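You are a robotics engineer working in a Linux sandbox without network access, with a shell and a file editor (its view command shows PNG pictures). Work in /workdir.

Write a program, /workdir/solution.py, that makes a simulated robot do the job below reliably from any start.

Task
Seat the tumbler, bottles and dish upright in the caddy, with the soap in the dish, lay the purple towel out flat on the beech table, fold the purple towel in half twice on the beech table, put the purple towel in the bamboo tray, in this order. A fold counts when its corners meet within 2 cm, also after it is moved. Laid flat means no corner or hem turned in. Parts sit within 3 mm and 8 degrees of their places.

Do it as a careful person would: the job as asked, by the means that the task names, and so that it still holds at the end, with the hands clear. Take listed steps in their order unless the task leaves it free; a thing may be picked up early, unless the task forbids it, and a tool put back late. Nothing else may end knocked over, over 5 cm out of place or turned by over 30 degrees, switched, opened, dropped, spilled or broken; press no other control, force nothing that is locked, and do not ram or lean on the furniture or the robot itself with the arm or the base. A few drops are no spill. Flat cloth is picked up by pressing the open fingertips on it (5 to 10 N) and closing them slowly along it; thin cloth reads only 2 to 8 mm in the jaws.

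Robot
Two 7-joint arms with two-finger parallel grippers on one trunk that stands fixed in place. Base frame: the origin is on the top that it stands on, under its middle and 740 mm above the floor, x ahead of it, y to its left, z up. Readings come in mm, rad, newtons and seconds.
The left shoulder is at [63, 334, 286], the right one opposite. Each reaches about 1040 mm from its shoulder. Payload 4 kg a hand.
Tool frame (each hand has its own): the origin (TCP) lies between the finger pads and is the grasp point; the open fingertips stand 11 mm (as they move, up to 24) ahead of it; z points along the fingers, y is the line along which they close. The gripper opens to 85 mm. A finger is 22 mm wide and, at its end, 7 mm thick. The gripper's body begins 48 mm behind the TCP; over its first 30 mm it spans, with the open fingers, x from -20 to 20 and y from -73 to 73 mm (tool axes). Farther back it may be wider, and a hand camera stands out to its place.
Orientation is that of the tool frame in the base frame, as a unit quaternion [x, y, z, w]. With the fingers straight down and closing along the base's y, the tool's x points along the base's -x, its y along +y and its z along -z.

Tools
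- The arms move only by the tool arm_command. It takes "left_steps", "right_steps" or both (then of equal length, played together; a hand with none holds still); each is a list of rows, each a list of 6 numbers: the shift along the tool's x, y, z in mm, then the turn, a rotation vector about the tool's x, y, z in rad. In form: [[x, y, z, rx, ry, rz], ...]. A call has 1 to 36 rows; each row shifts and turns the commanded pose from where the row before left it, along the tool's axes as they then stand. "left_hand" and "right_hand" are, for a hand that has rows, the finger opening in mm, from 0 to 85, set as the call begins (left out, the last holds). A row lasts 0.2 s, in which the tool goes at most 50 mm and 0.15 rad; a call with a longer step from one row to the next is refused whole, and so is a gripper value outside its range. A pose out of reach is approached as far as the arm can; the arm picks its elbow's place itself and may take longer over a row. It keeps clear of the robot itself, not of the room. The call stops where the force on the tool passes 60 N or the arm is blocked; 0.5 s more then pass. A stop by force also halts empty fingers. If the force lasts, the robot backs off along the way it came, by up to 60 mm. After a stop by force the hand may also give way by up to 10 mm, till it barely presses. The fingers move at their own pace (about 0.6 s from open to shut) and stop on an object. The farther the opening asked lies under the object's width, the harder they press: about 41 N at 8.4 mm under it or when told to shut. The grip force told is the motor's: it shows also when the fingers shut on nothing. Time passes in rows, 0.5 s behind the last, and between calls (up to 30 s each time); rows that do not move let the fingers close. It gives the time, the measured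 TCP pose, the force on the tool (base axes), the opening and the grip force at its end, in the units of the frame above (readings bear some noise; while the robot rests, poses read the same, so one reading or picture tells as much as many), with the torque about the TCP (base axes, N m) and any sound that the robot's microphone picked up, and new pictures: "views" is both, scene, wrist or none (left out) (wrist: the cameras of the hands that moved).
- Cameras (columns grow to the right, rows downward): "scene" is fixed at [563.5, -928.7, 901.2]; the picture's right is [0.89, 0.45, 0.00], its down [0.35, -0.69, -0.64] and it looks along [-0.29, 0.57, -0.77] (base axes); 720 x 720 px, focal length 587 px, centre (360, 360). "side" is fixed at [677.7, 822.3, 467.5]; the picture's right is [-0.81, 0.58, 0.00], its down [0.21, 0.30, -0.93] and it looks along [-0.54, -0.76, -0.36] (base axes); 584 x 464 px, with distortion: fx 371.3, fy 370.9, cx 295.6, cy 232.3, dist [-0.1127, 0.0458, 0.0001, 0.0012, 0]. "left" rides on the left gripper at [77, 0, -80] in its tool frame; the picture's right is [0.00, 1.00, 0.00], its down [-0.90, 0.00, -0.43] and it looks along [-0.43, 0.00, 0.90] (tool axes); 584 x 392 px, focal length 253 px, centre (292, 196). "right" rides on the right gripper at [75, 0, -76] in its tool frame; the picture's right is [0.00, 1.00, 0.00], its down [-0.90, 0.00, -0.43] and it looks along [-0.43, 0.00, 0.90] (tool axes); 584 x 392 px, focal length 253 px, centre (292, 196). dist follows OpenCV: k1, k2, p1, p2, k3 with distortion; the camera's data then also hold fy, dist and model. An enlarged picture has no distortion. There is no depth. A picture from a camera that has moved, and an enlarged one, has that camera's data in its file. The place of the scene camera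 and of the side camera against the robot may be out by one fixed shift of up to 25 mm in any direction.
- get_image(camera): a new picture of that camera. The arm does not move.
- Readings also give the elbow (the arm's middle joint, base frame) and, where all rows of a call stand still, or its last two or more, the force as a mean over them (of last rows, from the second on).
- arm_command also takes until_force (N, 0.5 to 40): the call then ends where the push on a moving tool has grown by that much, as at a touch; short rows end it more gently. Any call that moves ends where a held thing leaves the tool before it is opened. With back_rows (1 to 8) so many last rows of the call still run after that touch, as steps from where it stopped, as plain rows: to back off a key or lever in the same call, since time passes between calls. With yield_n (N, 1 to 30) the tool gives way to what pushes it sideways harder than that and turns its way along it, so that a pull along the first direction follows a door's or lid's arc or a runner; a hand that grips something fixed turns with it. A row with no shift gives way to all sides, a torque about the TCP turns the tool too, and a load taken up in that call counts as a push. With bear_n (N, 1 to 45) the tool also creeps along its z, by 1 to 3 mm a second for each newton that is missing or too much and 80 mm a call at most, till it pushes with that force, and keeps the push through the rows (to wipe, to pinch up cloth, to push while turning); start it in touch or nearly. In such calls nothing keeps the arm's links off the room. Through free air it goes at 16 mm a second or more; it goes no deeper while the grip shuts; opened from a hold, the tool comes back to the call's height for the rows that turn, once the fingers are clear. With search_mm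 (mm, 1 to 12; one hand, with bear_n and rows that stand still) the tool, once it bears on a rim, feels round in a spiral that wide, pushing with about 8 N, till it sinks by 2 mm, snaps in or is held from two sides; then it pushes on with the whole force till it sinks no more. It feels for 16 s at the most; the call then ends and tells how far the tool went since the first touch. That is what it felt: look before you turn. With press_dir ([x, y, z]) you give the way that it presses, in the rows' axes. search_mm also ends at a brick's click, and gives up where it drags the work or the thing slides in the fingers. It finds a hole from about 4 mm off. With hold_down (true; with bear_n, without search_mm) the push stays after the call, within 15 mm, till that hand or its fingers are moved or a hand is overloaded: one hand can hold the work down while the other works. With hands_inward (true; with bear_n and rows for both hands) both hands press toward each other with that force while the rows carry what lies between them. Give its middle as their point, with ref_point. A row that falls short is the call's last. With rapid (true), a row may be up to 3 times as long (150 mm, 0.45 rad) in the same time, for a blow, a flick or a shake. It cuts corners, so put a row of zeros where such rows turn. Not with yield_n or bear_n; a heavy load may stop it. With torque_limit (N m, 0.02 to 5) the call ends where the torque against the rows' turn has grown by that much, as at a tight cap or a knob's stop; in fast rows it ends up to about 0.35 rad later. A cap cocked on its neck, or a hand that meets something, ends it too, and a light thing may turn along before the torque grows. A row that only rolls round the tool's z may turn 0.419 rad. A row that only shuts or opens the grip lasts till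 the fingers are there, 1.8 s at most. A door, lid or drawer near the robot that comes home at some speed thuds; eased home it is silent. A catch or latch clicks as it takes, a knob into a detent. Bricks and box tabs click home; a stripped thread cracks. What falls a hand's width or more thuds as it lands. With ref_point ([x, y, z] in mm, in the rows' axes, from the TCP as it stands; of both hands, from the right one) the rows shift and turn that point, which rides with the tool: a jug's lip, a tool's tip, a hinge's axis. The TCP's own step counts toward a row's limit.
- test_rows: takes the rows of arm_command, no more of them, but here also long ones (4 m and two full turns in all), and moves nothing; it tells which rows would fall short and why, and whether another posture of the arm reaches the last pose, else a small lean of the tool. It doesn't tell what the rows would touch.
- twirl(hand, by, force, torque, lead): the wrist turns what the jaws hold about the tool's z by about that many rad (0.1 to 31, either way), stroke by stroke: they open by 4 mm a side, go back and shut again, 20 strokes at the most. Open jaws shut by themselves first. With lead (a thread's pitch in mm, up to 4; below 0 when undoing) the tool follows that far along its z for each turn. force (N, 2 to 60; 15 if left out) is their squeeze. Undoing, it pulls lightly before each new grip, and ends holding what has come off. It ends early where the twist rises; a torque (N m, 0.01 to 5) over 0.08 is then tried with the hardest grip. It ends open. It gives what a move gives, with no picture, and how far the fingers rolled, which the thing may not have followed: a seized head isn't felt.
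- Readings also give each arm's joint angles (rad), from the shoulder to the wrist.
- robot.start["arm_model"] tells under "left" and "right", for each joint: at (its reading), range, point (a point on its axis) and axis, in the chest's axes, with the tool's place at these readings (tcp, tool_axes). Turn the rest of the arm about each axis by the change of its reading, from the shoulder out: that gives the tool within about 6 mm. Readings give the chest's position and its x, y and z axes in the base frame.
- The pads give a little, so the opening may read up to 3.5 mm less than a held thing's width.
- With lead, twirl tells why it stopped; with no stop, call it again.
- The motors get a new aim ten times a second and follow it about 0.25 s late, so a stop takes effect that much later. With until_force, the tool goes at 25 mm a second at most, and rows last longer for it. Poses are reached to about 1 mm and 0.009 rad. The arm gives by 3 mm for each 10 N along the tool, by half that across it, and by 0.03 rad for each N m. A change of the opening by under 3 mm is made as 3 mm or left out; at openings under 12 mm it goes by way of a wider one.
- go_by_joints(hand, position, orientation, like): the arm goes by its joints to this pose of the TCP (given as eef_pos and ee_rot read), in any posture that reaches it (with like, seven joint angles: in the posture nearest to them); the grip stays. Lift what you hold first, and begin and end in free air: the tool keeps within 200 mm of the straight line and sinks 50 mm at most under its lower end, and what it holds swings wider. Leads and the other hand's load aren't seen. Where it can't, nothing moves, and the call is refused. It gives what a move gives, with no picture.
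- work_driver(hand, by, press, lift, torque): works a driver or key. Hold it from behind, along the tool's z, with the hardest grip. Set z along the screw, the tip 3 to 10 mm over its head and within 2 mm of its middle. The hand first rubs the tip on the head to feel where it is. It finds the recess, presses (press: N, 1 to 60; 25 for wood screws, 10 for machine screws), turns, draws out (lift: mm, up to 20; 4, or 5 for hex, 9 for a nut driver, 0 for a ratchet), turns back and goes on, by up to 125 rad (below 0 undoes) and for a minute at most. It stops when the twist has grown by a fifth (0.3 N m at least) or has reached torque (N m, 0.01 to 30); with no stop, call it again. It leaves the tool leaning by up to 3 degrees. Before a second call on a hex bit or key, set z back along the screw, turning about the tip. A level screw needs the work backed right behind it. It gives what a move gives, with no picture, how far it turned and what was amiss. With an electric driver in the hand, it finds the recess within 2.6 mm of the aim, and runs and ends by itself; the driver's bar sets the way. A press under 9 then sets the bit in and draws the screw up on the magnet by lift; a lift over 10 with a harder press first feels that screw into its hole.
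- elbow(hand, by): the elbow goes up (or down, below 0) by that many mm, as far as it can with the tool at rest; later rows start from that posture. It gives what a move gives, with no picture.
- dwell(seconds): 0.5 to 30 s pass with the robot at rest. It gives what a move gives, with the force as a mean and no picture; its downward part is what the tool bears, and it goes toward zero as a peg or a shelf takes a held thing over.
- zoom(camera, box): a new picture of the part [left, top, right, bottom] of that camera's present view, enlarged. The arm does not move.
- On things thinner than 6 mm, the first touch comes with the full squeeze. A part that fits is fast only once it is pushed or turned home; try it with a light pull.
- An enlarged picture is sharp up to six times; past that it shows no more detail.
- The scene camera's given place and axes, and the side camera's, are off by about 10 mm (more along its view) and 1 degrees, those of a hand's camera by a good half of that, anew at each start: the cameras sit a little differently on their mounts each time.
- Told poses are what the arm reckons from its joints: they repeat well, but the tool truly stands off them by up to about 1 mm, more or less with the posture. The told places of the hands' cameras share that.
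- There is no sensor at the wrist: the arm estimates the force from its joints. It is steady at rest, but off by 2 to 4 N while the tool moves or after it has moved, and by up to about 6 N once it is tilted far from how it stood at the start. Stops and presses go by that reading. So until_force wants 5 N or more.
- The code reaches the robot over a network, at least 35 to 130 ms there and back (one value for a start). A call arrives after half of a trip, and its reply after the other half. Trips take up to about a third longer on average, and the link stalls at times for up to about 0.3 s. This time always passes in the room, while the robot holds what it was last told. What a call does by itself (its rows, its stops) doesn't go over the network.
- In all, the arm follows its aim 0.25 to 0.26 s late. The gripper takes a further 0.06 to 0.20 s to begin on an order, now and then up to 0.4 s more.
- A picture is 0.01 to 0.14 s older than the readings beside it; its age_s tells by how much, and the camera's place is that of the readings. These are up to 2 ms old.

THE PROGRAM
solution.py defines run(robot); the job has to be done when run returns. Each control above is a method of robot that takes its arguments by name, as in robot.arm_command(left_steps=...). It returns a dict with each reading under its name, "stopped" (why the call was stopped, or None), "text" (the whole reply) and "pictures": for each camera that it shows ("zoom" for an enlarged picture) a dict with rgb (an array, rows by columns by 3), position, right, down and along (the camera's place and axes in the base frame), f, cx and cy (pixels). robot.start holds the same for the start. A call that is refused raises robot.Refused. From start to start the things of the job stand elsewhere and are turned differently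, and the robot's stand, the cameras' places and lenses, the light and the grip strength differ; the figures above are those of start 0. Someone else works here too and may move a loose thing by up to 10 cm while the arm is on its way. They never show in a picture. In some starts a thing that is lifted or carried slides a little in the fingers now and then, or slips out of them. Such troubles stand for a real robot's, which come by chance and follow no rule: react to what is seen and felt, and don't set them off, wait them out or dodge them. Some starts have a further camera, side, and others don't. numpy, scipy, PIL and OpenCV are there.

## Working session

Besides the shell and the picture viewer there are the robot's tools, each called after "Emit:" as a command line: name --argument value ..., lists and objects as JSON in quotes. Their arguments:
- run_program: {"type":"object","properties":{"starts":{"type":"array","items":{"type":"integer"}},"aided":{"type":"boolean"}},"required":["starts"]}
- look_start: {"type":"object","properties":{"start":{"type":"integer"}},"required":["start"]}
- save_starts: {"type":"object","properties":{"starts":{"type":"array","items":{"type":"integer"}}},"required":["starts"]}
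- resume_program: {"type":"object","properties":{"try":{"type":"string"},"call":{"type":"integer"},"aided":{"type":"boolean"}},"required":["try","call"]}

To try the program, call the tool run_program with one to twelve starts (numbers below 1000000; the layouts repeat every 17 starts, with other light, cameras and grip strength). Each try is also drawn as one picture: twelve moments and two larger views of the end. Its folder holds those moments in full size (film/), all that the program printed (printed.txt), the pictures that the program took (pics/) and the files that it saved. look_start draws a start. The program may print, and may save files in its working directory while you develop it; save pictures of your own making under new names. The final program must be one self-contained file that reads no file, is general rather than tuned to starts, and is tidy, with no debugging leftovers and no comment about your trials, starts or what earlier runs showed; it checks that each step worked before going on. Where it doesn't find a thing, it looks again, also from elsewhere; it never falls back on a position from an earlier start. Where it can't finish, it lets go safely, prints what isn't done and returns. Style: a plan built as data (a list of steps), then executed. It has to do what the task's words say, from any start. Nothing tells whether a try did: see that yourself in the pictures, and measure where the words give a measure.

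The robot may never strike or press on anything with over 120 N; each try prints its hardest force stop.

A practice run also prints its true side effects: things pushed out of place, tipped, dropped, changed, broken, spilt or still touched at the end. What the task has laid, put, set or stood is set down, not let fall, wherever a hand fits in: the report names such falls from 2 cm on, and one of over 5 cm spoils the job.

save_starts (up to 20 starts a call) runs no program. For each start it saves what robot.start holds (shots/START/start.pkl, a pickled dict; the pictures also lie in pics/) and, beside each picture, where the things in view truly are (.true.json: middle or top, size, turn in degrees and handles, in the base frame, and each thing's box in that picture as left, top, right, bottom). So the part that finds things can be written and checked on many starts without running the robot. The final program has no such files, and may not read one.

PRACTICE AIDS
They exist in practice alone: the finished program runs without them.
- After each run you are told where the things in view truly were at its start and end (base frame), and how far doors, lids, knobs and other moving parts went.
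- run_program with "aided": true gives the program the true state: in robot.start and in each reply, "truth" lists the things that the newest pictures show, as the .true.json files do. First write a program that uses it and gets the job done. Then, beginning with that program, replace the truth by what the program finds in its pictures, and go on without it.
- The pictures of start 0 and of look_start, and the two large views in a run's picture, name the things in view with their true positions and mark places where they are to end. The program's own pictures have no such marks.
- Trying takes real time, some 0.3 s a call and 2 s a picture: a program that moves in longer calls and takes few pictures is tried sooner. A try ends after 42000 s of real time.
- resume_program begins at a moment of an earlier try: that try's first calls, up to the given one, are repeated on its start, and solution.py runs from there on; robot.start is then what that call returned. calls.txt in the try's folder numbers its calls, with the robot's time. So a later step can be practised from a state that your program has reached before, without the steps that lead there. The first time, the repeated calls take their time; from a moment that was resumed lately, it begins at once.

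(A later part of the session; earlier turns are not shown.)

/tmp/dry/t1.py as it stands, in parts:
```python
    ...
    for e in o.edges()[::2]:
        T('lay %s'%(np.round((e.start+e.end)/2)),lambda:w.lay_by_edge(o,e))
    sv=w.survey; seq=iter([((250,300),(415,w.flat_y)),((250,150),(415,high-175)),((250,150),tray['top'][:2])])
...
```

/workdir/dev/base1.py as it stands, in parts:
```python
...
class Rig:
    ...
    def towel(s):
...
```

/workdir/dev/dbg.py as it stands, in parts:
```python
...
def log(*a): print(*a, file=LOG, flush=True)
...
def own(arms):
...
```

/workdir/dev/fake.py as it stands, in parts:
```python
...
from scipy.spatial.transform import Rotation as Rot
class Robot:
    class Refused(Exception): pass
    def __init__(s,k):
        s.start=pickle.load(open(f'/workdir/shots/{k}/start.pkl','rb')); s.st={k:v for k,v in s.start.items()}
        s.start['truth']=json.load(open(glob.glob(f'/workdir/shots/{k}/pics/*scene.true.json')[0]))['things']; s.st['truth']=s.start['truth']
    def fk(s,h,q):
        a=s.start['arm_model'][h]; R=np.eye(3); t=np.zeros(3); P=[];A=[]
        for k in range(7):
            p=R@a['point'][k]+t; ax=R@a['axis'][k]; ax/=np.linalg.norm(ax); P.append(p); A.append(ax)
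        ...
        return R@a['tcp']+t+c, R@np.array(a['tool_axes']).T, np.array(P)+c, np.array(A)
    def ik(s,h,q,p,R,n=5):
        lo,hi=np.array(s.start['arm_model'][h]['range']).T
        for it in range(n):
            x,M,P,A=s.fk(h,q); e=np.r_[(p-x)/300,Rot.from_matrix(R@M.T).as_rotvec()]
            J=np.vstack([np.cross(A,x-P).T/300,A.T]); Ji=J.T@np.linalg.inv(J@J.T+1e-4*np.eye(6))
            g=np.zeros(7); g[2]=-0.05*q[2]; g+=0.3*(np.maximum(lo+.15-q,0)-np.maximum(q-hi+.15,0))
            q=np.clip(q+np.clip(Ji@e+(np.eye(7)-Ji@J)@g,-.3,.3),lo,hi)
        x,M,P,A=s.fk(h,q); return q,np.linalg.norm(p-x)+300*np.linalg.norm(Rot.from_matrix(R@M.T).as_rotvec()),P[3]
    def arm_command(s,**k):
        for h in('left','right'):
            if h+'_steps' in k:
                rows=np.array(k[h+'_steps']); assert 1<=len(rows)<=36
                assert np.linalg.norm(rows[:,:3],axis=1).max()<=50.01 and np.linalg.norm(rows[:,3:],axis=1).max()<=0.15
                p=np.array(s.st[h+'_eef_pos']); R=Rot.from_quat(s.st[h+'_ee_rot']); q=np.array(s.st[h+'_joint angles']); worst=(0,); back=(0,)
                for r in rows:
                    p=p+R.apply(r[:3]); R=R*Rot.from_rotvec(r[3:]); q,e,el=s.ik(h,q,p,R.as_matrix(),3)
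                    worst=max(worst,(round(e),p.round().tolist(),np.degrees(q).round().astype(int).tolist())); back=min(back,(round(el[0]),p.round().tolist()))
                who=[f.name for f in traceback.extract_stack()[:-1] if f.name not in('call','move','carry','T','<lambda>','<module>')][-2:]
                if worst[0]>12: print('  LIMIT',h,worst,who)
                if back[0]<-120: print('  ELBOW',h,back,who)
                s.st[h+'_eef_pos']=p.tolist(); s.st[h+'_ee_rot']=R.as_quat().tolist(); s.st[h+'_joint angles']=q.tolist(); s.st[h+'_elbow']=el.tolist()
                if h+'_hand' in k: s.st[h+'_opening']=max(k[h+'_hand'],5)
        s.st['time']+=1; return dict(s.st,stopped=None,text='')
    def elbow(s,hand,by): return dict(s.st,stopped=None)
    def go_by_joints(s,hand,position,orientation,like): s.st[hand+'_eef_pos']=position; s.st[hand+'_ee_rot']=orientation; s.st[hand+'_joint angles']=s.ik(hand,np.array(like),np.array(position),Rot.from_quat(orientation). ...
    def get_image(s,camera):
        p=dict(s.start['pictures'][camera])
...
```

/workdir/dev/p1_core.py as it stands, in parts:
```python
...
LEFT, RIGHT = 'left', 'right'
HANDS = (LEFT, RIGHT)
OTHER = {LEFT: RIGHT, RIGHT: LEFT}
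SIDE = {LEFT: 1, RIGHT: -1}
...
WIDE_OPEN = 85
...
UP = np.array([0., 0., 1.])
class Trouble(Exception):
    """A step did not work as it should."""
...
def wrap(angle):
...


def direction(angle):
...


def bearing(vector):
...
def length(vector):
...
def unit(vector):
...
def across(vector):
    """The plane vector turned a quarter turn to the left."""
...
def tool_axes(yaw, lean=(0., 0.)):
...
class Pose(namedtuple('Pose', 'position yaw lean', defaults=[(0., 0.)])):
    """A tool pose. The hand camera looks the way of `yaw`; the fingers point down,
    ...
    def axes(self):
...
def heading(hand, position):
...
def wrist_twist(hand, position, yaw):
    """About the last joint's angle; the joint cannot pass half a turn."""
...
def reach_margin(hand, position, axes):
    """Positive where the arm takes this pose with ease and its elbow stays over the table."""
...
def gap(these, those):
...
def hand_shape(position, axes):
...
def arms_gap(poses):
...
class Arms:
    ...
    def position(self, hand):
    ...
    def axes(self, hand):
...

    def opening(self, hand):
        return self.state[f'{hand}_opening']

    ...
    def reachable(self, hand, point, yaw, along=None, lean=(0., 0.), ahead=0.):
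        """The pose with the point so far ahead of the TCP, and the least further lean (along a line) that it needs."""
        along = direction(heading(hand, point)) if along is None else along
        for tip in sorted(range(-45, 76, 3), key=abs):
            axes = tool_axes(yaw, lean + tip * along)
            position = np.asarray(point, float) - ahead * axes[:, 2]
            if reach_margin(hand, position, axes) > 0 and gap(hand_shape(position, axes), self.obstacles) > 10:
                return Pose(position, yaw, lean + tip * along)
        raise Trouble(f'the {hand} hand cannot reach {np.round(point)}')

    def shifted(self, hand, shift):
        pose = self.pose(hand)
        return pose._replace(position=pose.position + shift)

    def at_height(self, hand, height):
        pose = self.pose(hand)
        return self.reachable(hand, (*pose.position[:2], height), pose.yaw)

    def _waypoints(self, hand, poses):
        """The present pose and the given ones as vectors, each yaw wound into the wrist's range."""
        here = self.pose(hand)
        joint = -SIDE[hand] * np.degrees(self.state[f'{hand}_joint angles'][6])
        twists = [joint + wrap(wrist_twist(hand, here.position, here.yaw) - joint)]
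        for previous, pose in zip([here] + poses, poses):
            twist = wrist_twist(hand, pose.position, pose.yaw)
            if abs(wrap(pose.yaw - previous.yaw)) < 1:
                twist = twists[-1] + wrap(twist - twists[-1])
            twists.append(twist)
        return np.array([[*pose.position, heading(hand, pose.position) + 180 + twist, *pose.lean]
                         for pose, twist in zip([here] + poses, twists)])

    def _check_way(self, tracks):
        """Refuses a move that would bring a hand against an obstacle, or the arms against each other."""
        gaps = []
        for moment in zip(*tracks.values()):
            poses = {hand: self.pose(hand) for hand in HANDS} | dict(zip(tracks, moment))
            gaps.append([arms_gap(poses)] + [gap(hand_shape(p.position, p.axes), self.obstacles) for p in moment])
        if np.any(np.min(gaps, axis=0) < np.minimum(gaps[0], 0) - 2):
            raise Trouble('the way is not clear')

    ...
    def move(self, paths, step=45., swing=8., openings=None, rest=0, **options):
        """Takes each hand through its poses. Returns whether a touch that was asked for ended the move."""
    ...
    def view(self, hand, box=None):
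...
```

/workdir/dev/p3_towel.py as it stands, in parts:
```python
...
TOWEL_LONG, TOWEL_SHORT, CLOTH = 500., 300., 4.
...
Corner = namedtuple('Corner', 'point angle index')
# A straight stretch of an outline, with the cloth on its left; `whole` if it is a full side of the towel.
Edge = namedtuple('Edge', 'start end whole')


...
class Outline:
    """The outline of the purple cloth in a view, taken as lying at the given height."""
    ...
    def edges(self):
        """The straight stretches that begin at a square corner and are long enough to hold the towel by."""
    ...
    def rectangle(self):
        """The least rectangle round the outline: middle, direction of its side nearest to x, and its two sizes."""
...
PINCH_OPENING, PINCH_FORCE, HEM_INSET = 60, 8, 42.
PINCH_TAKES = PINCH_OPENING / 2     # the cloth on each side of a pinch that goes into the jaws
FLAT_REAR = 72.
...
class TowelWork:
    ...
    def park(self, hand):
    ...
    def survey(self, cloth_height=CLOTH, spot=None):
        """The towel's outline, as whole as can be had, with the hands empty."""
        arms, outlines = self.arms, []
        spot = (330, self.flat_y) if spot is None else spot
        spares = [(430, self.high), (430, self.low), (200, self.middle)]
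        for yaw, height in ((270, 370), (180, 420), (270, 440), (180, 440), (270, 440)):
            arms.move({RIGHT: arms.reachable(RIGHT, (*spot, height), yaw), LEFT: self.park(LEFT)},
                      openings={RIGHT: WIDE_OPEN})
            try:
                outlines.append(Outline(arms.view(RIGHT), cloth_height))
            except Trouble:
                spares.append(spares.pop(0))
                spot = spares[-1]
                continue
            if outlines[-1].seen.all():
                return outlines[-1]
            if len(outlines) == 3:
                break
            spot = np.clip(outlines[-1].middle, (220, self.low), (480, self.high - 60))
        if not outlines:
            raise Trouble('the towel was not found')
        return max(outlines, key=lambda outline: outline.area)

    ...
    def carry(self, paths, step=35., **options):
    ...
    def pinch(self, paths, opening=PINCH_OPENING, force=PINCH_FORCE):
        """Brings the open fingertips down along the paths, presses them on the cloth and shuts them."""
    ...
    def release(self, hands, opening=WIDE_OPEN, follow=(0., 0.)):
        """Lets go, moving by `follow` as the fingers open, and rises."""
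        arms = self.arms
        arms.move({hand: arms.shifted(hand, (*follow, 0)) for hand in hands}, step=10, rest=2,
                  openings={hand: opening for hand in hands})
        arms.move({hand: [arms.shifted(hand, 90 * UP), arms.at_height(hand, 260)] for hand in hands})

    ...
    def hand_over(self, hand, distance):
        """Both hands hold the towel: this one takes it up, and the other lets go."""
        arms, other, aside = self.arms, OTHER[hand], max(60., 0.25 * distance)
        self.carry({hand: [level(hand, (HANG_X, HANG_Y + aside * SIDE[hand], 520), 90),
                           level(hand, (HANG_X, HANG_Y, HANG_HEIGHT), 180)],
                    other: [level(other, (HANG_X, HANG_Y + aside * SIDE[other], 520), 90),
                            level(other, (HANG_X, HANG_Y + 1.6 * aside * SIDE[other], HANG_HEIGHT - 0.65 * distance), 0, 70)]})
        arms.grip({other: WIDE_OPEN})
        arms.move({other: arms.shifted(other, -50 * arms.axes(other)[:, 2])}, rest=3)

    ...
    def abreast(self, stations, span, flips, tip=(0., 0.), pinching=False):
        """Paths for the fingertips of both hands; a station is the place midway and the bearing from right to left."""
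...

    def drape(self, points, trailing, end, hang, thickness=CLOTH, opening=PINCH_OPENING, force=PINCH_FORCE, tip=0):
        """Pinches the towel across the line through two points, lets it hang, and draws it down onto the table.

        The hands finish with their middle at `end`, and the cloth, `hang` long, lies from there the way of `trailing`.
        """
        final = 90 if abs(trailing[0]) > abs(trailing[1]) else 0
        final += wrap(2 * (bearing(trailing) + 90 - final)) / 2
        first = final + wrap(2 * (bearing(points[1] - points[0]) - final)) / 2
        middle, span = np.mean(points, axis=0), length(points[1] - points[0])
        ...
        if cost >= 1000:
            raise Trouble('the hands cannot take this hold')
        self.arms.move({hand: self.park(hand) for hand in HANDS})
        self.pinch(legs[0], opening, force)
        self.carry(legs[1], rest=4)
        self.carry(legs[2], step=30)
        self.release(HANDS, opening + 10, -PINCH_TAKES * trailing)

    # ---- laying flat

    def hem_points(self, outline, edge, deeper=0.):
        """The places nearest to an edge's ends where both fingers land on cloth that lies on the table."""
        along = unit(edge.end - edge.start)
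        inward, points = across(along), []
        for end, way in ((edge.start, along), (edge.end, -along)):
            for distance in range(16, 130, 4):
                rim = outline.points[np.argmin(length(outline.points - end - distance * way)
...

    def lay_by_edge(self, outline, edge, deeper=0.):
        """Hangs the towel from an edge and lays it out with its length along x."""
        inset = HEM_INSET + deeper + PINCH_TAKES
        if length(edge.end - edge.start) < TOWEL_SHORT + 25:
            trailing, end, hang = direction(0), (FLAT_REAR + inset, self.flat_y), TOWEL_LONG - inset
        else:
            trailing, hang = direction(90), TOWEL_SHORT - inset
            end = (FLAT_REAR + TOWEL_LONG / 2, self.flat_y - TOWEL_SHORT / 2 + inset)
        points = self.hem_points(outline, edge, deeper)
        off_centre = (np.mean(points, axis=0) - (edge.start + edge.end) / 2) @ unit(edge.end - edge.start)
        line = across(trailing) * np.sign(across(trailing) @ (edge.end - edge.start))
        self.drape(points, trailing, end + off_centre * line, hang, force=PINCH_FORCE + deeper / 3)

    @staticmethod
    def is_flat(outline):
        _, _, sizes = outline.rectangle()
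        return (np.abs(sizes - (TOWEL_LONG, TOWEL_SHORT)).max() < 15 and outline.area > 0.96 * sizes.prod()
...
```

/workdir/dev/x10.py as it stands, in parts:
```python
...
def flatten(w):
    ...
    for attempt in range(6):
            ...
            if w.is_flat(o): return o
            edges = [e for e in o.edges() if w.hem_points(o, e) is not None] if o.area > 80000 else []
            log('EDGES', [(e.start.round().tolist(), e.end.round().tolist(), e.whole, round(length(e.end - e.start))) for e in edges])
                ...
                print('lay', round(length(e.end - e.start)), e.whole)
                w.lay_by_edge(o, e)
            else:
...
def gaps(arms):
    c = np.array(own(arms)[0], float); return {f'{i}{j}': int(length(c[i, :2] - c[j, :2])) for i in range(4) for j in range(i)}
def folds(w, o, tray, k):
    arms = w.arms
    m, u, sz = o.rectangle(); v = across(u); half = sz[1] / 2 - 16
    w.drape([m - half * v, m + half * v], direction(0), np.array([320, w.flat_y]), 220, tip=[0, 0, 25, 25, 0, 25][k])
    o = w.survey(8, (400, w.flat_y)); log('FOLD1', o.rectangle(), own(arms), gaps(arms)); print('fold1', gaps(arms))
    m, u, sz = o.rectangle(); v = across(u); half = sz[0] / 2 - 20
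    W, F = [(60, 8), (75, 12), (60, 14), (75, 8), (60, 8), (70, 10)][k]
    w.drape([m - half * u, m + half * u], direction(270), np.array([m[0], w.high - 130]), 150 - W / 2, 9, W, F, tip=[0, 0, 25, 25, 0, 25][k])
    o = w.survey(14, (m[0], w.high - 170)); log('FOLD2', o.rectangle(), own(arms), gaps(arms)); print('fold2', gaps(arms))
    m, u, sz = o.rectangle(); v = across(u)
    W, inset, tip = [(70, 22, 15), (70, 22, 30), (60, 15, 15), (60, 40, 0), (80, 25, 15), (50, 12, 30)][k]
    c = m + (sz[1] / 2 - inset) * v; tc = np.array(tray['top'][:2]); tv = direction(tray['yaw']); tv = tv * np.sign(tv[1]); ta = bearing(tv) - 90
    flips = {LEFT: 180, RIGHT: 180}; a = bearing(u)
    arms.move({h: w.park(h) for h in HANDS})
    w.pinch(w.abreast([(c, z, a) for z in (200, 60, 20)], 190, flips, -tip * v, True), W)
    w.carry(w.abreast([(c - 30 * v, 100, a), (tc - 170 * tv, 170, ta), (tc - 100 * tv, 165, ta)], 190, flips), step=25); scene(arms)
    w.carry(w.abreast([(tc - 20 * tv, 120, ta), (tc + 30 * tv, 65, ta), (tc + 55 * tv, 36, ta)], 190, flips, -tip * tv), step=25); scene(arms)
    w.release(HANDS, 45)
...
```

```bash
cd /tmp/dry && sed -i "s/                if worst\[0\]>12/                if VERB: print('   ',h[0],who,p.round(),np.degrees(q).round(),S.pose_of(p,R.as_matrix())[1:])\n                if worst[0]>12/; s/^class Robot:/import os, solution as S; VERB=os.environ.get('V')\nclass Robot:/" /workdir/dev/fake.py && V=1 timeout 500 python t1.py 4 2>&1 | grep -v "^    l" | sed 's/np.float64//g' | sed -n 22,48p | cut -c1-200
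```

```text
    r ['open_up', 'lay_diagonal'] [ 400. -205.  480.] [ -8.   4.   1.  81. -35.  99. -63.] ((111.99999999999996), array([ 0., 35.]))
    r ['open_up', 'lay_diagonal'] [ 134. -173.  350.] [  16.  -23.  -27.  113.  -10.   88. -109.] ((112.00000000000001), array([0., 0.]))
    r ['open_up', 'lay_diagonal'] [ 400. -260.   42.] [  8.  33.  -5. 125.   7.  23. -86.] ((112.00000000000001), array([0., 0.]))
    r ['lay_diagonal', 'release'] [ 400. -260.   42.] [  8.  33.  -4. 125.   6.  23. -85.] ((112.00000000000001), array([0., 0.]))
    r ['lay_diagonal', 'release'] [ 400. -260.  260.] [  6.   9.  -6. 106.   1.  65. -81.] ((112.00000000000001), array([0., 0.]))
    r ['survey'] [ 330. -110.  370.] [ 29.   5. -11.  90.   1.  85.  50.] ((-89.99999999999999), array([0., 0.]))
  TROUBLE lay [  77. -109.] the hands cannot take this hold [('lay_by_edge', 783)]
    r ['lay_by_edge', 'drape'] [ 400. -522.  330.] [-15.  11.  19.  90.  -4.  79.  34.] ((179.99999999999997), array([0., 0.]))
    r ['drape', 'pinch'] [ 108. -216.   32.] [ 14.  46. -15. 140. -13.  31. -15.] ((-179.9533501175825), array([-39.,  -0.]))
    r ['pinch', 'grip'] [ 108. -216.   32.] [ 14.  46. -14. 140. -13.  31. -14.] ((-179.9533501175825), array([-39.,  -0.]))
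    r ['lay_by_edge', 'drape'] [ 97. 100. 291.] [ 83.  18.  -2.  88.   1.  74. -86.] ((-180.0), array([-0.,  0.]))
    r ['lay_by_edge', 'drape'] [ 100. -180.   37.] [ 75.  33.  -0. 140.   1.  28. -76.] ((-180.0), array([ -5.4, -20.3]))
    r ['drape', 'release'] [ 100. -210.   37.] [ 73.  33.   0. 145.   2.  23. -75.] ((179.99999999999997), array([ -5.4, -20.3]))
    r ['drape', 'release'] [ 100. -210.  260.] [ 71. -24.  -0. 133.  -0.  71. -71.] ((179.99999999999997), array([-0., -0.]))
    r ['lay_by_edge', 'drape'] [ 400. -522.  330.] [ 96. -41.  81.  91.  41.  95. -13.] ((-180.0), array([-0., -0.]))
    r ['drape', 'pinch'] [ 520. -242.   30.] [ 152. -101.   68.  103.   97.  113.   18.] ((-90.05108725763877), array([-0., -0.]))
    r ['pinch', 'grip'] [ 520. -242.   30.] [ 153. -102.   67.  103.   98.  115.   18.] ((-90.05108725763877), array([-0., -0.]))
    r ['lay_by_edge', 'drape'] [ 626. -242.  493.] [169. -49.  68.  34.  87. 117.  59.] ((-89.99999999999993), array([14.8,  2.3]))
  LIMIT right (82, [490.0, -242.0, 502.0], [155, -41, 70, 52, 57, 117, 42]) ['lay_by_edge', 'drape']
    r ['lay_by_edge', 'drape'] [ 153. -236.   37.] [ 175. -109.   67.  141.   56.  110.  -55.] ((-90.0), array([-22.7, -14. ]))
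  LIMIT right (83, [615.0, -241.0, 437.0], [169, -54, 69, 36, 84, 117, 56]) ['lay_by_edge', 'drape']
  TROUBLE lay [ 563. -110.] the way is not clear [('lay_by_edge', 783), ('drape', 753), ('release', 599), ('move', 248)]
  TROUBLE lay [320.  39.] the hands cannot take this hold [('lay_by_edge', 783)]
    r ['folds', 'drape'] [ 400. -522.  330.] [107. -62.  58.  91.  57. 117. -34.] ((-180.0), array([-0., -0.]))
  LIMIT right (45, [286.0, -390.0, 195.0], [131, -80, 49, 126, 44, 117, -52]) ['folds', 'drape']
    r ['drape', 'pinch'] [ 320. -242.   30.] [ 155. -103.   66.  140.   79.  115.  -24.] ((-89.9666110947728), array([-0., -0.]))
    r ['pinch', 'grip'] [ 320. -242.   30.] [ 155. -103.   65.  140.   79.  116.  -24.] ((-89.9666110947728), array([-0., -0.]))
```

```bash
cd /workdir && python - <<'EOF'
s=open('/workdir/dev/p3_towel.py').read()
i=s.index("    def drape(self"); j=s.index("    # ---- laying flat")
new='''    def plan_abreast(self, span, *legs):
        """Paths for legs of stations, each with its lean, with the hands turned as suits them best; None if none do."""
        plans = []
        for flips in ({LEFT: a, RIGHT: b} for a, b in product((0, 180), repeat=2)):
            try:
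                paths = [self.abreast(stations, span - 3 * (n > 0), flips, tip, n == 0) for n, (stations, tip) in enumerate(legs)]
            except Trouble:
                continue
            poses = {hand: [pose for path in paths for pose in path[hand]] for hand in HANDS}
            twist = max(np.abs(np.unwrap([wrist_twist(hand, p.position, p.yaw) for p in poses[hand]], period=360)).max()
                        for hand in HANDS)
            if twist < 155:
                plans.append((twist / 10 + sum(length(path[hand][-1].lean) for path in paths for hand in HANDS), paths))
        return min(plans, key=lambda plan: plan[0], default=(0, None))[1]

    def plan_drape(self, points, trailing, end, hang, thickness=CLOTH, tip=0):
        """Plans to pinch the towel across the line through two points, let it hang, and draw it down onto the table.

        The hands finish with their middle at `end`, and the cloth, `hang` long, lies from there the way of `trailing`.
        """
        final = 90 if abs(trailing[0]) > abs(trailing[1]) else 0
        final += wrap(2 * (bearing(trailing) + 90 - final)) / 2
        first = final + wrap(2 * (bearing(points[1] - points[0]) - final)) / 2
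        middle, upright = np.mean(points, axis=0), np.zeros(2)
        down = [(middle, z, first) for z in (200, 50, thickness + 3)]
        up = [(middle, 100, first), (end + (hang - 80) * trailing, hang + 50, final),
              (end + (hang + 60) * trailing, hang + 40, final)]
        out = [(end + away * trailing, z, final)
               for away, z in ((hang + 45, hang - 15), (0.55 * hang, 0.45 * hang), (40, thickness + 25), (0, thickness + 8))]
        return self.plan_abreast(length(points[1] - points[0]), (down, upright), (up, upright), (out, tip * trailing))

    def drape(self, plan, follow, opening=PINCH_OPENING, force=PINCH_FORCE):
        if plan is None:
            raise Trouble('the hands cannot take this hold')
        self.arms.move({hand: self.park(hand) for hand in HANDS})
        self.pinch(plan[0], opening, force)
        self.carry(plan[1], rest=4)
        self.carry(plan[2], step=30)
        self.release(HANDS, opening + 10, follow)

'''
s=s[:i]+new+s[j:]
i=s.index("    def lay_by_edge"); j=s.index("    @staticmethod\n    def is_flat")
new='''    def plan_lay(self, outline, edge, deeper=0.):
        """Plans to hang the towel from an edge and lay it out with its length along x; None if that cannot be done."""
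        points, inset = self.hem_points(outline, edge, deeper), HEM_INSET + deeper + PINCH_TAKES
        if points is None:
            return None
        trailing = direction(90 * edge.is_long)
        if edge.is_long:
            end, hang = (FLAT_REAR + TOWEL_LONG / 2, self.flat_y - TOWEL_SHORT / 2 + inset), TOWEL_SHORT - inset
        else:
            end, hang = (FLAT_REAR + inset, self.flat_y), TOWEL_LONG - inset
        off_centre = (np.mean(points, axis=0) - (edge.start + edge.end) / 2) @ unit(edge.end - edge.start)
        line = across(trailing) * np.sign(across(trailing) @ (edge.end - edge.start))
        return self.plan_drape(points, trailing, end + off_centre * line, hang)

'''
s=s[:i]+new+s[j:]
s=s.replace('''# A straight stretch of an outline, with the cloth on its left; `whole` if it is a full side of the towel.
Edge = namedtuple('Edge', 'start end whole')
''','''

class Edge(namedtuple('Edge', 'start end whole')):
    """A straight stretch of an outline, with the cloth on its left; `whole` if it is a full side of the towel."""

    @property
    def is_long(self):
        return length(self.end - self.start) > TOWEL_SHORT + 25
''')
s=s.replace('''        arms.move({hand: [arms.shifted(hand, 90 * UP), arms.at_height(hand, 260)] for hand in hands})''',
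'''        arms.move({hand: [arms.shifted(hand, 70 * UP), arms.in_the_open(hand, 260)] for hand in hands})''')
open('/workdir/dev/p3_towel.py','w').write(s)
s=open('/workdir/dev/p1_core.py').read()
s=s.replace('''    def _waypoints(''','''    def in_the_open(self, hand, height):
        """The pose at this height over the hand, brought forward from between the arms' bases."""
        pose = self.pose(hand)
        return self.reachable(hand, (max(pose.position[0], 250), pose.position[1], height), pose.yaw)

    def _waypoints(''')
open('/workdir/dev/p1_core.py','w').write(s)
s=open('/workdir/dev/fake.py').read()
s=s.replace("def ik(s,h,q,p,R,n=5):","def ik(s,h,q,p,R,n=5,pull=.05):").replace("g[2]=-0.05*q[2]","g[2]=-pull*q[2]")
s=s.replace("    def elbow(s,hand,by): return dict(s.st,stopped=None)","""    def elbow(s,hand,by):
        q,e,el=s.ik(hand,np.array(s.st[hand+'_joint angles']),np.array(s.st[hand+'_eef_pos']),Rot.from_quat(s.st[hand+'_ee_rot']).as_matrix(),25,.4)
        s.st[hand+'_joint angles']=q.tolist(); s.st[hand+'_elbow']=el.tolist(); return dict(s.st,stopped=None)""")
open('/workdir/dev/fake.py','w').write(s)
s=open('/workdir/dev/x10.py').read()
s=s.replace("edges = [e for e in o.edges() if w.hem_points(o, e) is not None] if o.area > 80000 else []","edges = [e for e in o.edges() if w.plan_lay(o, e) is not None] if o.area > 80000 else []; log('ALL', len(o.edges()))")
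s=s.replace("w.lay_by_edge(o, e)","w.drape(w.plan_lay(o, e), -PINCH_TAKES * direction(90 * e.is_long))")
i=s.index("def folds"); j=s.index("def run")
s=s[:i]+'''def folds(w, o, tray, k):
    arms = w.arms; T = [0, 0, 25, 25, 0, 25][k]
    m, u, sz = o.rectangle(); v = across(u); half = sz[1] / 2 - 16
    w.drape(w.plan_drape([m - half * v, m + half * v], direction(0), np.array([320, w.flat_y]), 220, tip=T), (-25, 0))
    o = w.survey(8, (400, w.flat_y)); log('FOLD1', o.rectangle(), own(arms), gaps(arms)); print('fold1', gaps(arms))
    m, u, sz = o.rectangle(); v = across(u); half = sz[0] / 2 - 20
    W, F = [(60, 8), (75, 12), (60, 14), (75, 8), (60, 8), (70, 10)][k]
    w.drape(w.plan_drape([m - half * u, m + half * u], direction(270), np.array([m[0], w.high - 110]), 150 - W / 2, 9, T), (0, 25), W, F)
    o = w.survey(14, (m[0], w.high - 170)); log('FOLD2', o.rectangle(), own(arms), gaps(arms)); print('fold2', gaps(arms))
    m, u, sz = o.rectangle(); v = across(u)
    W, inset, tip = [(70, 22, 15), (70, 22, 30), (60, 15, 15), (60, 40, 0), (80, 25, 15), (50, 12, 30)][k]
    c = m + (sz[1] / 2 - inset) * v; tc = np.array(tray['top'][:2]); tv = direction(tray['yaw']); tv = tv * np.sign(tv[1]); ta = bearing(tv) - 90; a = bearing(u)
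    w.drape(w.plan_abreast(170, ([(c, z, a) for z in (200, 60, 20)], -tip * v),
                           ([(c - 30 * v, 100, a), (tc - 170 * tv, 170, ta), (tc - 100 * tv, 165, ta)], np.zeros(2)),
                           ([(tc - 20 * tv, 120, ta), (tc + 30 * tv, 65, ta), (tc + 55 * tv, 36, ta)], -tip * tv)), (0, 0), W)
    o = w.survey(20, tc); log('TRAY', o.rectangle(), tc, own(arms), gaps(arms)); print('tray', gaps(arms))
'''+s[j:]
open('/workdir/dev/x10.py','w').write(s)
s=open('/tmp/dry/t1.py').read()
s=s.replace("w.lay_by_edge(o,e)","w.drape(w.plan_lay(o,e),-30*S.direction(90*e.is_long))")
open('/tmp/dry/t1.py','w').write(s)
EOF
cat dev/p1_core.py dev/p3_towel.py dev/dbg.py dev/x10.py > solution.py
cd /tmp/dry && (timeout 550 python t1.py 0 1 2 > a.txt 2>&1 & timeout 550 python t1.py 3 4 5 > b.txt 2>&1; wait); cat a.txt b.txt | grep -v "^fold\|^tray\|^tip" | cut -c1-220 | head -70
```

```text
== start 0 -287 145
  TROUBLE folds the way is not clear [('folds', 895), ('survey', 22), ('survey', 570), ('move', 253)]
== start 1 -328 150
  TROUBLE folds the hands cannot take this hold [('folds', 892)]
== start 2 -329 151
  TROUBLE folds the way is not clear [('folds', 895), ('survey', 22), ('survey', 570), ('move', 253)]
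== start 3 -284 151
  TROUBLE folds the way is not clear [('folds', 895), ('survey', 22), ('survey', 570), ('move', 253)]
== start 4 -423 60
  TROUBLE lay [  77. -109.] the hands cannot take this hold []
  TROUBLE lay [ 563. -110.] the way is not clear [('drape', 768), ('release', 610), ('move', 253)]
  TROUBLE lay [320.  39.] the hands cannot take this hold []
  TROUBLE folds the way is not clear [('folds', 892), ('drape', 768), ('release', 612), ('move', 253)]
== start 5 -339 163
  TROUBLE folds the hands cannot take this hold [('folds', 892)]
```

```bash
cd /workdir && python - <<'EOF'
s=open('/workdir/dev/p1_core.py').read()
i=s.index("    def shifted("); j=s.index("    def at_height")
s=s[:i]+'''    def shifted(self, hand, shift):
        pose = self.pose(hand)
        return self.reachable(hand, pose.position + shift, pose.yaw, lean=pose.lean)

'''+s[j:]
s=s.replace('''        pose = self.pose(hand)
        return self.reachable(hand, (max(pose.position[0], 250), pose.position[1], height), pose.yaw)''','''        x, _, z = self.position(hand)
        return self.shifted(hand, (max(250 - x, 0), 0, height - z))''')
open('/workdir/dev/p1_core.py','w').write(s)
s=open('/workdir/dev/p3_towel.py').read()
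s=s.replace('''            arms.move({RIGHT: arms.reachable(RIGHT, (*spot, height), yaw), LEFT: self.park(LEFT)},
                      openings={RIGHT: WIDE_OPEN})
            try:
                outlines.append(Outline(arms.view(RIGHT), cloth_height))''','''            hand = LEFT if spot[1] > self.high - 100 else RIGHT
            arms.move({hand: arms.reachable(hand, (*spot, height), yaw), OTHER[hand]: self.park(OTHER[hand])},
                      openings={hand: WIDE_OPEN})
            try:
                outlines.append(Outline(arms.view(hand), cloth_height))''')
s=s.replace("spot = np.clip(outlines[-1].middle, (220, self.low), (480, self.high - 60))","spot = np.clip(outlines[-1].middle, (220, self.low), (480, self.high + 100))")
s=s.replace("arms.move({other: arms.shifted(other, -50 * arms.axes(other)[:, 2])}, rest=3)","arms.move({other: arms.pose(other)._replace(position=arms.position(other) - 50 * arms.axes(other)[:, 2])}, rest=3)")
open('/workdir/dev/p3_towel.py','w').write(s)
EOF
sed -i 's/plan_abreast(170/plan_abreast(190/' dev/x10.py
cat dev/p1_core.py dev/p3_towel.py dev/dbg.py dev/x10.py > solution.py
cd /tmp/dry && (timeout 550 python t1.py 0 1 2 > a.txt 2>&1 & timeout 550 python t1.py 3 4 5 > b.txt 2>&1; wait); cat a.txt b.txt | grep -v "^fold\|^tray\|^tip" | cut -c1-220 | head -70
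```

```text
== start 0 -287 145
== start 1 -328 150
  TROUBLE folds the hands cannot take this hold [('folds', 893)]
== start 2 -329 151
== start 3 -284 151
== start 4 -423 60
  TROUBLE lay [  77. -109.] the hands cannot take this hold []
  TROUBLE lay [ 563. -110.] the left hand cannot reach [114.  23.  37.] [('drape', 769), ('release', 611), ('shifted', 201)]
  TROUBLE lay [320.  39.] the hands cannot take this hold []
  TROUBLE folds the way is not clear [('folds', 893), ('drape', 769), ('release', 613), ('move', 253)]
== start 5 -339 163
  TROUBLE folds the hands cannot take this hold [('folds', 893)]
```

```bash
cd /workdir && python - <<'EOF'
s=open('/workdir/dev/p1_core.py').read()
s=s.replace('''        along = direction(heading(hand, point)) if along is None else along
        for tip in sorted(range(-45, 76, 3), key=abs):
            axes = tool_axes(yaw, lean + tip * along)
            position = np.asarray(point, float) - ahead * axes[:, 2]
            if reach_margin(hand, position, axes) > 0 and gap(hand_shape(position, axes), self.obstacles) > 10:
                return Pose(position, yaw, lean + tip * along)''','''        lines = [direction(heading(hand, point)), direction(0)] if along is None else [along]
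        for tip, line in product(sorted(range(-45, 76, 3), key=abs), lines):
            axes = tool_axes(yaw, lean + tip * line)
            position = np.asarray(point, float) - ahead * axes[:, 2]
            if reach_margin(hand, position, axes) > 0 and gap(hand_shape(position, axes), self.obstacles) > 10:
                return Pose(position, yaw, lean + tip * line)''')
s=s.replace('''        """The pose at this height over the hand, brought forward from between the arms' bases."""
        x, _, z = self.position(hand)
        return self.shifted(hand, (max(250 - x, 0), 0, height - z))''','''        """The pose at this height over the hand, brought out from between the arms' bases and off the other hand."""
        x, _, z = self.position(hand)
        return self.shifted(hand, (max(250 - x, 0), 60 * SIDE[hand] * (arms_gap(self.poses()) < 80), height - z))''')
s=s.replace('''    def opening(self, hand):''','''    def poses(self):
        return {hand: self.pose(hand) for hand in HANDS}

    def opening(self, hand):''')
s=s.replace("poses = {hand: self.pose(hand) for hand in HANDS} | dict","poses = self.poses() | dict")
open('/workdir/dev/p1_core.py','w').write(s)
EOF
sed -i 's/(70, 22, 15), (70, 22, 30), (60, 15, 15), (60, 40, 0), (80, 25, 15), (50, 12, 30)/(70, 22, 15), (70, 40, 0), (60, 15, 15), (60, 40, 0), (80, 25, 15), (60, 30, 10)/' dev/x10.py
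cat dev/p1_core.py dev/p3_towel.py dev/dbg.py dev/x10.py > solution.py
cd /tmp/dry && (timeout 550 python t1.py 0 1 2 > a.txt 2>&1 & timeout 550 python t1.py 3 4 5 > b.txt 2>&1; wait); cat a.txt b.txt | grep -v "^fold\|^tray\|^tip" | cut -c1-220 | head -70
```

```text
== start 0 -287 145
== start 1 -328 150
== start 2 -329 151
== start 3 -284 151
== start 4 -423 60
  TROUBLE lay [  77. -109.] the hands cannot take this hold []
== start 5 -339 163
```

Emit:
run_program --starts '[0,1,2,3,4,5]' --aided true

```text
start 0: the program ran to its end; ended at 127 s after 66 calls; force stops 0; side effects: none; picture: runs/010_start0/film.png
truly, at the start (base frame, mm): bamboo caddy middle [273.0, -367.0, 22.0], turned -72.0 degrees; teal tumbler middle [206.0, -563.0, 50.0], turned -65.0 degrees; travel bottle middle [280.0, -485.0, 47.0], turned 92.0 degrees; travel bottle middle [292.0, -544.0, 47.0], turned 147.0 degrees; travel bottle middle [409.0, -617.0, 15.0], turned -173.0 degrees; china soap dish middle [474.0, -509.0, 15.0], turned 9.0 degrees; pink guest soap middle [357.0, -483.0, 20.0], turned 92.0 degrees; purple towel middle [302.0, -131.0, 22.0], its own corners [[408.0, -120.0, 3.0], [247.0, -200.0, 3.0], [180.0, -143.0, 14.0], [431.0, -62.0, 5.0]], 25% lying open; beech table top [180.0, -105.0, 0.0], turned 90.0 degrees; towel tray top [390.0, 270.0, 6.0], turned 80.0 degrees
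truly, at the end (base frame, mm): bamboo caddy middle [273.0, -367.0, 22.0], turned -72.0 degrees; teal tumbler middle [206.0, -563.0, 50.0], turned -65.0 degrees; travel bottle middle [280.0, -485.0, 47.0], turned 92.0 degrees; travel bottle middle [292.0, -544.0, 47.0], turned 147.0 degrees; travel bottle middle [409.0, -617.0, 15.0], turned -173.0 degrees; china soap dish middle [474.0, -509.0, 15.0], turned 9.0 degrees; pink guest soap middle [357.0, -483.0, 20.0], turned 92.0 degrees; purple towel middle [442.0, 64.0, 13.0], its own corners [[275.0, -24.0, 5.0], [572.0, 281.0, 3.0], [344.0, 263.0, 10.0], [369.0, -209.0, 9.0]], 58% lying open; beech table top [180.0, -105.0, 0.0], turned 90.0 degrees; towel tray top [390.0, 270.0, 6.0], turned 80.0 degrees; bamboo tray middle [390.0, 270.0, 18.0], turned 80.0 degrees
open
tip 489 2.8
tip 550 2.3
open
trouble the jaws caught no cloth
not flat

start 1: the program ran to its end; ended at 208 s after 118 calls; force stops 0; side effects: none; picture: runs/010_start1/film.png
truly, at the start (base frame, mm): bamboo caddy middle [273.0, -390.0, 22.0], turned -100.0 degrees; teal tumbler middle [225.0, -599.0, 47.0], turned 7.0 degrees; travel bottle middle [302.0, -490.0, 47.0], turned 90.0 degrees; travel bottle middle [388.0, -548.0, 47.0], turned 101.0 degrees; travel bottle middle [498.0, -631.0, 15.0], turned -6.0 degrees; china soap dish middle [471.0, -516.0, 15.0], turned 90.0 degrees; pink guest soap middle [379.0, -491.0, 20.0], turned 90.0 degrees; purple towel middle [302.0, -131.0, 22.0], its own corners [[408.0, -120.0, 3.0], [247.0, -200.0, 3.0], [180.0, -142.0, 14.0], [431.0, -62.0, 5.0]], 25% lying open; beech table top [180.0, -105.0, 0.0], turned 90.0 degrees; towel tray top [395.0, 253.0,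 6.0], turned 91.0 degrees; grey parts board middle [354.0, -470.0, 3.0], turned 90.0 degrees
truly, at the end (base frame, mm): bamboo caddy middle [273.0, -390.0, 22.0], turned -100.0 degrees; teal tumbler middle [225.0, -599.0, 47.0], turned 7.0 degrees; travel bottle middle [302.0, -490.0, 47.0], turned 90.0 degrees; travel bottle middle [388.0, -548.0, 47.0], turned 101.0 degrees; travel bottle middle [498.0, -631.0, 15.0], turned -6.0 degrees; china soap dish middle [471.0, -516.0, 15.0], turned 90.0 degrees; pink guest soap middle [379.0, -491.0, 20.0], turned 90.0 degrees; purple towel middle [429.0, 31.0, 15.0], its own corners [[467.0, 91.0, 3.0], [424.0, -245.0, 31.0], [225.0, -51.0, 4.0], [488.0, 295.0, 9.0]], 52% lying open; beech table top [180.0, -105.0, 0.0], turned 90.0 degrees; towel tray top [395.0, 253.0, 6.0], turned 91.0 degrees; bamboo tray middle [395.0, 253.0, 18.0], turned 91.0 degrees
open
tip 310 4.3
tip 490 5.2
tip 499 2.9
open
tip 486 2.9
tip 550 1.9
not flat

start 2: the program ran to its end; ended at 223 s after 115 calls; force stops 0; side effects: purple towel is still touched; picture: runs/010_start2/film.png
truly, at the start (base frame, mm): bamboo caddy middle [384.0, -378.0, 22.0], turned 85.0 degrees; teal tumbler middle [220.0, -476.0, 50.0], turned 62.0 degrees; travel bottle middle [325.0, -457.0, 47.0], turned 85.0 degrees; travel bottle middle [421.0, -540.0, 47.0], turned -1.0 degrees; travel bottle middle [367.0, -536.0, 47.0], turned -9.0 degrees; china soap dish middle [525.0, -496.0, 15.0], turned 113.0 degrees; pink guest soap middle [402.0, -464.0, 20.0], turned 85.0 degrees; purple towel middle [302.0, -131.0, 22.0], its own corners [[408.0, -120.0, 3.0], [247.0, -200.0, 3.0], [180.0, -143.0, 14.0], [431.0, -62.0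, 5.0]], 25% lying open; beech table top [180.0, -105.0, 0.0], turned 90.0 degrees; towel tray top [380.0, 256.0, 6.0], turned 88.0 degrees; grey parts board middle [378.0, -442.0, 3.0], turned 85.0 degrees; bamboo tray middle [380.0, 256.0, 18.0], turned 88.0 degrees
truly, at the end (base frame, mm): bamboo caddy middle [384.0, -378.0, 22.0], turned 85.0 degrees; teal tumbler middle [220.0, -476.0, 50.0], turned 62.0 degrees; travel bottle middle [325.0, -457.0, 47.0], turned 85.0 degrees; travel bottle middle [421.0, -540.0, 47.0], turned -1.0 degrees; travel bottle middle [367.0, -536.0, 47.0], turned -9.0 degrees; china soap dish middle [525.0, -496.0, 15.0], turned 113.0 degrees; pink guest soap middle [402.0, -464.0, 20.0], turned 85.0 degrees; purple towel middle [333.0, -63.0, 3.0], its own corners [[103.0, 95.0, 3.0], [588.0, 71.0, 2.0], [564.0, -226.0, 3.0], [76.0, -190.0, 3.0]], 98% lying open; beech table top [180.0, -105.0, 0.0], turned 90.0 degrees; towel tray top [380.0, 256.0, 6.0], turned 88.0 degrees; bamboo tray middle [380.0, 256.0, 18.0], turned 88.0 degrees; blue tap head middle [320.0, 215.0, -176.0], turned 90.0 degrees; grey parts board middle [378.0, -442.0, 3.0], turned 85.0 degrees; green parts board middle [230.0, -105.0, -180.0], turned 90.0 degrees; purple feeding bottle middle [230.0, -195.0, -315.0], turned 90.0 degrees; green feeding bottle middle [230.0, -105.0, -315.0], turned 90.0 degrees
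open
trouble the hanging tip was not caught
open
tip 253 5.6
tip 533 2.6
lay 296 True
flat at 209.7
failed the jaws caught no cloth

start 3: the program ran to its end; ended at 195 s after 93 calls; force stops 0; side effects: none; picture: runs/010_start3/film.png
truly, at the start (base frame, mm): bamboo caddy middle [319.0, -377.0, 22.0], turned 66.0 degrees; teal tumbler middle [243.0, -520.0, 50.0], turned 90.0 degrees; travel bottle middle [244.0, -629.0, 15.0], turned 175.0 degrees; travel bottle middle [322.0, -598.0, 41.0], turned 22.0 degrees; travel bottle middle [313.0, -526.0, 47.0], turned -18.0 degrees; china soap dish middle [413.0, -574.0, 15.0], turned 148.0 degrees; pink guest soap middle [529.0, -596.0, 16.0], turned -77.0 degrees; purple towel middle [302.0, -131.0, 22.0], its own corners [[408.0, -120.0, 3.0], [247.0, -200.0, 3.0], [180.0, -143.0, 14.0], [431.0, -62.0, 5.0]], 25% lying open; beech table top [180.0, -105.0, 0.0], turned 90.0 degrees; towel tray top [399.0, 254.0, 6.0], turned 91.0 degrees; boot dryer key middle [-136.0, -840.0, 190.0], slid to -0.0 (shut 0.0, open 4.0); grey parts board middle [368.0, -474.0, 3.0], turned 90.0 degrees; bamboo tray middle [399.0, 254.0, 18.0], turned 91.0 degrees
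truly, at the end (base frame, mm): bamboo caddy middle [319.0, -377.0, 22.0], turned 66.0 degrees; teal tumbler middle [243.0, -520.0, 50.0], turned 90.0 degrees; travel bottle middle [244.0, -629.0, 15.0], turned 175.0 degrees; travel bottle middle [322.0, -598.0, 41.0], turned 22.0 degrees; travel bottle middle [313.0, -526.0, 47.0], turned -18.0 degrees; china soap dish middle [413.0, -574.0, 15.0], turned 148.0 degrees; pink guest soap middle [529.0, -596.0, 16.0], turned -77.0 degrees; purple towel middle [329.0, -70.0, 3.0], its own corners [[586.0, 61.0, 3.0], [127.0, 51.0, 3.0], [70.0, -189.0, 5.0], [559.0, -233.0, 3.0]], 96% lying open; beech table top [180.0, -105.0, 0.0], turned 90.0 degrees; towel tray top [399.0, 254.0, 6.0], turned 91.0 degrees; bamboo tray middle [399.0, 254.0, 18.0], turned 91.0 degrees
truly, parts that move: boot dryer key slides from 0 (shut) to 4 (open) mm: -0 at the start, -0 to -0 on the way, -0 at the end
open
tip 451 2.8
tip 559 3.2
lay 295 False
trouble the jaws caught no cloth
lay 291 False
lay 484 False
trouble the jaws caught no cloth
not flat

start 4: the program ran to its end; ended at 200 s after 95 calls; force stops 0; side effects: none; picture: runs/010_start4/film.png
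truly, at the start (base frame, mm): bamboo caddy middle [351.0, -465.0, 22.0], turned 88.0 degrees; teal tumbler middle [221.0, -568.0, 50.0], turned 88.0 degrees; travel bottle middle [398.0, -678.0, 41.0], turned -75.0 degrees; travel bottle middle [373.0, -626.0, 47.0], turned 178.0 degrees; travel bottle middle [349.0, -544.0, 47.0], turned 53.0 degrees; china soap dish middle [510.0, -590.0, 14.0], turned 12.0 degrees; pink guest soap middle [87.0, -694.0, 14.0], turned -4.0 degrees; purple towel middle [302.0, -231.0, 22.0], its own corners [[408.0, -220.0, 3.0], [247.0, -300.0, 3.0], [180.0, -243.0, 14.0], [431.0, -162.0, 5.0]], 25% lying open; beech table top [180.0, -205.0, 0.0], turned 90.0 degrees; towel tray top [400.0, 165.0, 6.0], turned 92.0 degrees; bamboo tray middle [400.0, 165.0, 18.0], turned 92.0 degrees; grey parts board middle [348.0, -529.0, 3.0], turned 88.0 degrees; boot dryer key middle [-136.0, -940.0, 190.0], slid to -0.0 (shut 0.0, open 4.0)
truly, at the end (base frame, mm): bamboo caddy middle [351.0, -465.0, 22.0], turned 88.0 degrees; teal tumbler middle [221.0, -568.0, 50.0], turned 88.0 degrees; travel bottle middle [398.0, -678.0, 41.0], turned -75.0 degrees; travel bottle middle [373.0, -626.0, 47.0], turned 178.0 degrees; travel bottle middle [349.0, -544.0, 47.0], turned 53.0 degrees; china soap dish middle [510.0, -590.0, 14.0], turned 12.0 degrees; pink guest soap middle [87.0, -694.0, 14.0], turned -4.0 degrees; purple towel middle [433.0, 9.0, 15.0], its own corners [[251.0, -73.0, 3.0], [575.0, 216.0, 9.0], [334.0, 186.0, 11.0], [416.0, -265.0, 8.0]], 55% lying open; beech table top [180.0, -205.0, 0.0], turned 90.0 degrees; towel tray top [400.0, 165.0, 6.0], turned 92.0 degrees; bamboo tray middle [400.0, 165.0, 18.0], turned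 92.0 degrees
truly, parts that move: boot dryer key slides from 0 (shut) to 4 (open) mm: -0 at the start, -0 to -0 on the way, -0 at the end
open
tip 484 3.0
tip 547 2.2
lay 262 False
trouble the jaws caught no cloth
lay 259 False
trouble the jaws caught no cloth
lay 260 False
trouble the jaws caught no cloth
not flat

start 5: the program ran to its end; ended at 193 s after 95 calls; force stops 0; side effects: none; picture: runs/010_start5/film.png
truly, at the start (base frame, mm): bamboo caddy middle [277.0, -403.0, 22.0], turned 101.0 degrees; teal tumbler middle [189.0, -601.0, 48.0], turned -87.0 degrees; travel bottle middle [277.0, -512.0, 47.0], turned 110.0 degrees; travel bottle middle [311.0, -570.0, 47.0], turned 101.0 degrees; travel bottle middle [498.0, -469.0, 47.0], turned -6.0 degrees; china soap dish middle [471.0, -573.0, 14.0], turned -66.0 degrees; pink guest soap middle [374.0, -494.0, 20.0], turned 101.0 degrees; purple towel middle [302.0, -131.0, 22.0], its own corners [[408.0, -120.0, 3.0], [247.0, -200.0, 3.0], [180.0, -143.0, 14.0], [431.0, -62.0, 5.0]], 25% lying open; beech table top [180.0, -105.0, 0.0], turned 90.0 degrees; towel tray top [402.0, 273.0, 6.0], turned 94.0 degrees; grey parts board middle [345.0, -480.0, 3.0], turned 101.0 degrees; bamboo tray middle [402.0, 273.0, 18.0], turned 94.0 degrees
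truly, at the end (base frame, mm): bamboo caddy middle [277.0, -403.0, 22.0], turned 101.0 degrees; teal tumbler middle [189.0, -601.0, 48.0], turned -87.0 degrees; travel bottle middle [277.0, -512.0, 47.0], turned 110.0 degrees; travel bottle middle [311.0, -570.0, 47.0], turned 101.0 degrees; travel bottle middle [498.0, -469.0, 47.0], turned -6.0 degrees; china soap dish middle [471.0, -573.0, 14.0], turned -66.0 degrees; pink guest soap middle [374.0, -494.0, 20.0], turned 101.0 degrees; purple towel middle [339.0, -61.0, 4.0], its own corners [[569.0, -224.0, 3.0], [174.0, -145.0, 3.0], [104.0, 93.0, 3.0], [591.0, 74.0, 2.0]], 94% lying open; beech table top [180.0, -105.0, 0.0], turned 90.0 degrees; towel tray top [402.0, 273.0, 6.0], turned 94.0 degrees; bamboo tray middle [402.0, 273.0, 18.0], turned 94.0 degrees
open
tip 285 3.6
tip 547 3.2
lay 295 True
trouble the jaws caught no cloth
lay 293 True
lay 488 True
trouble the jaws caught no cloth
not flat
```

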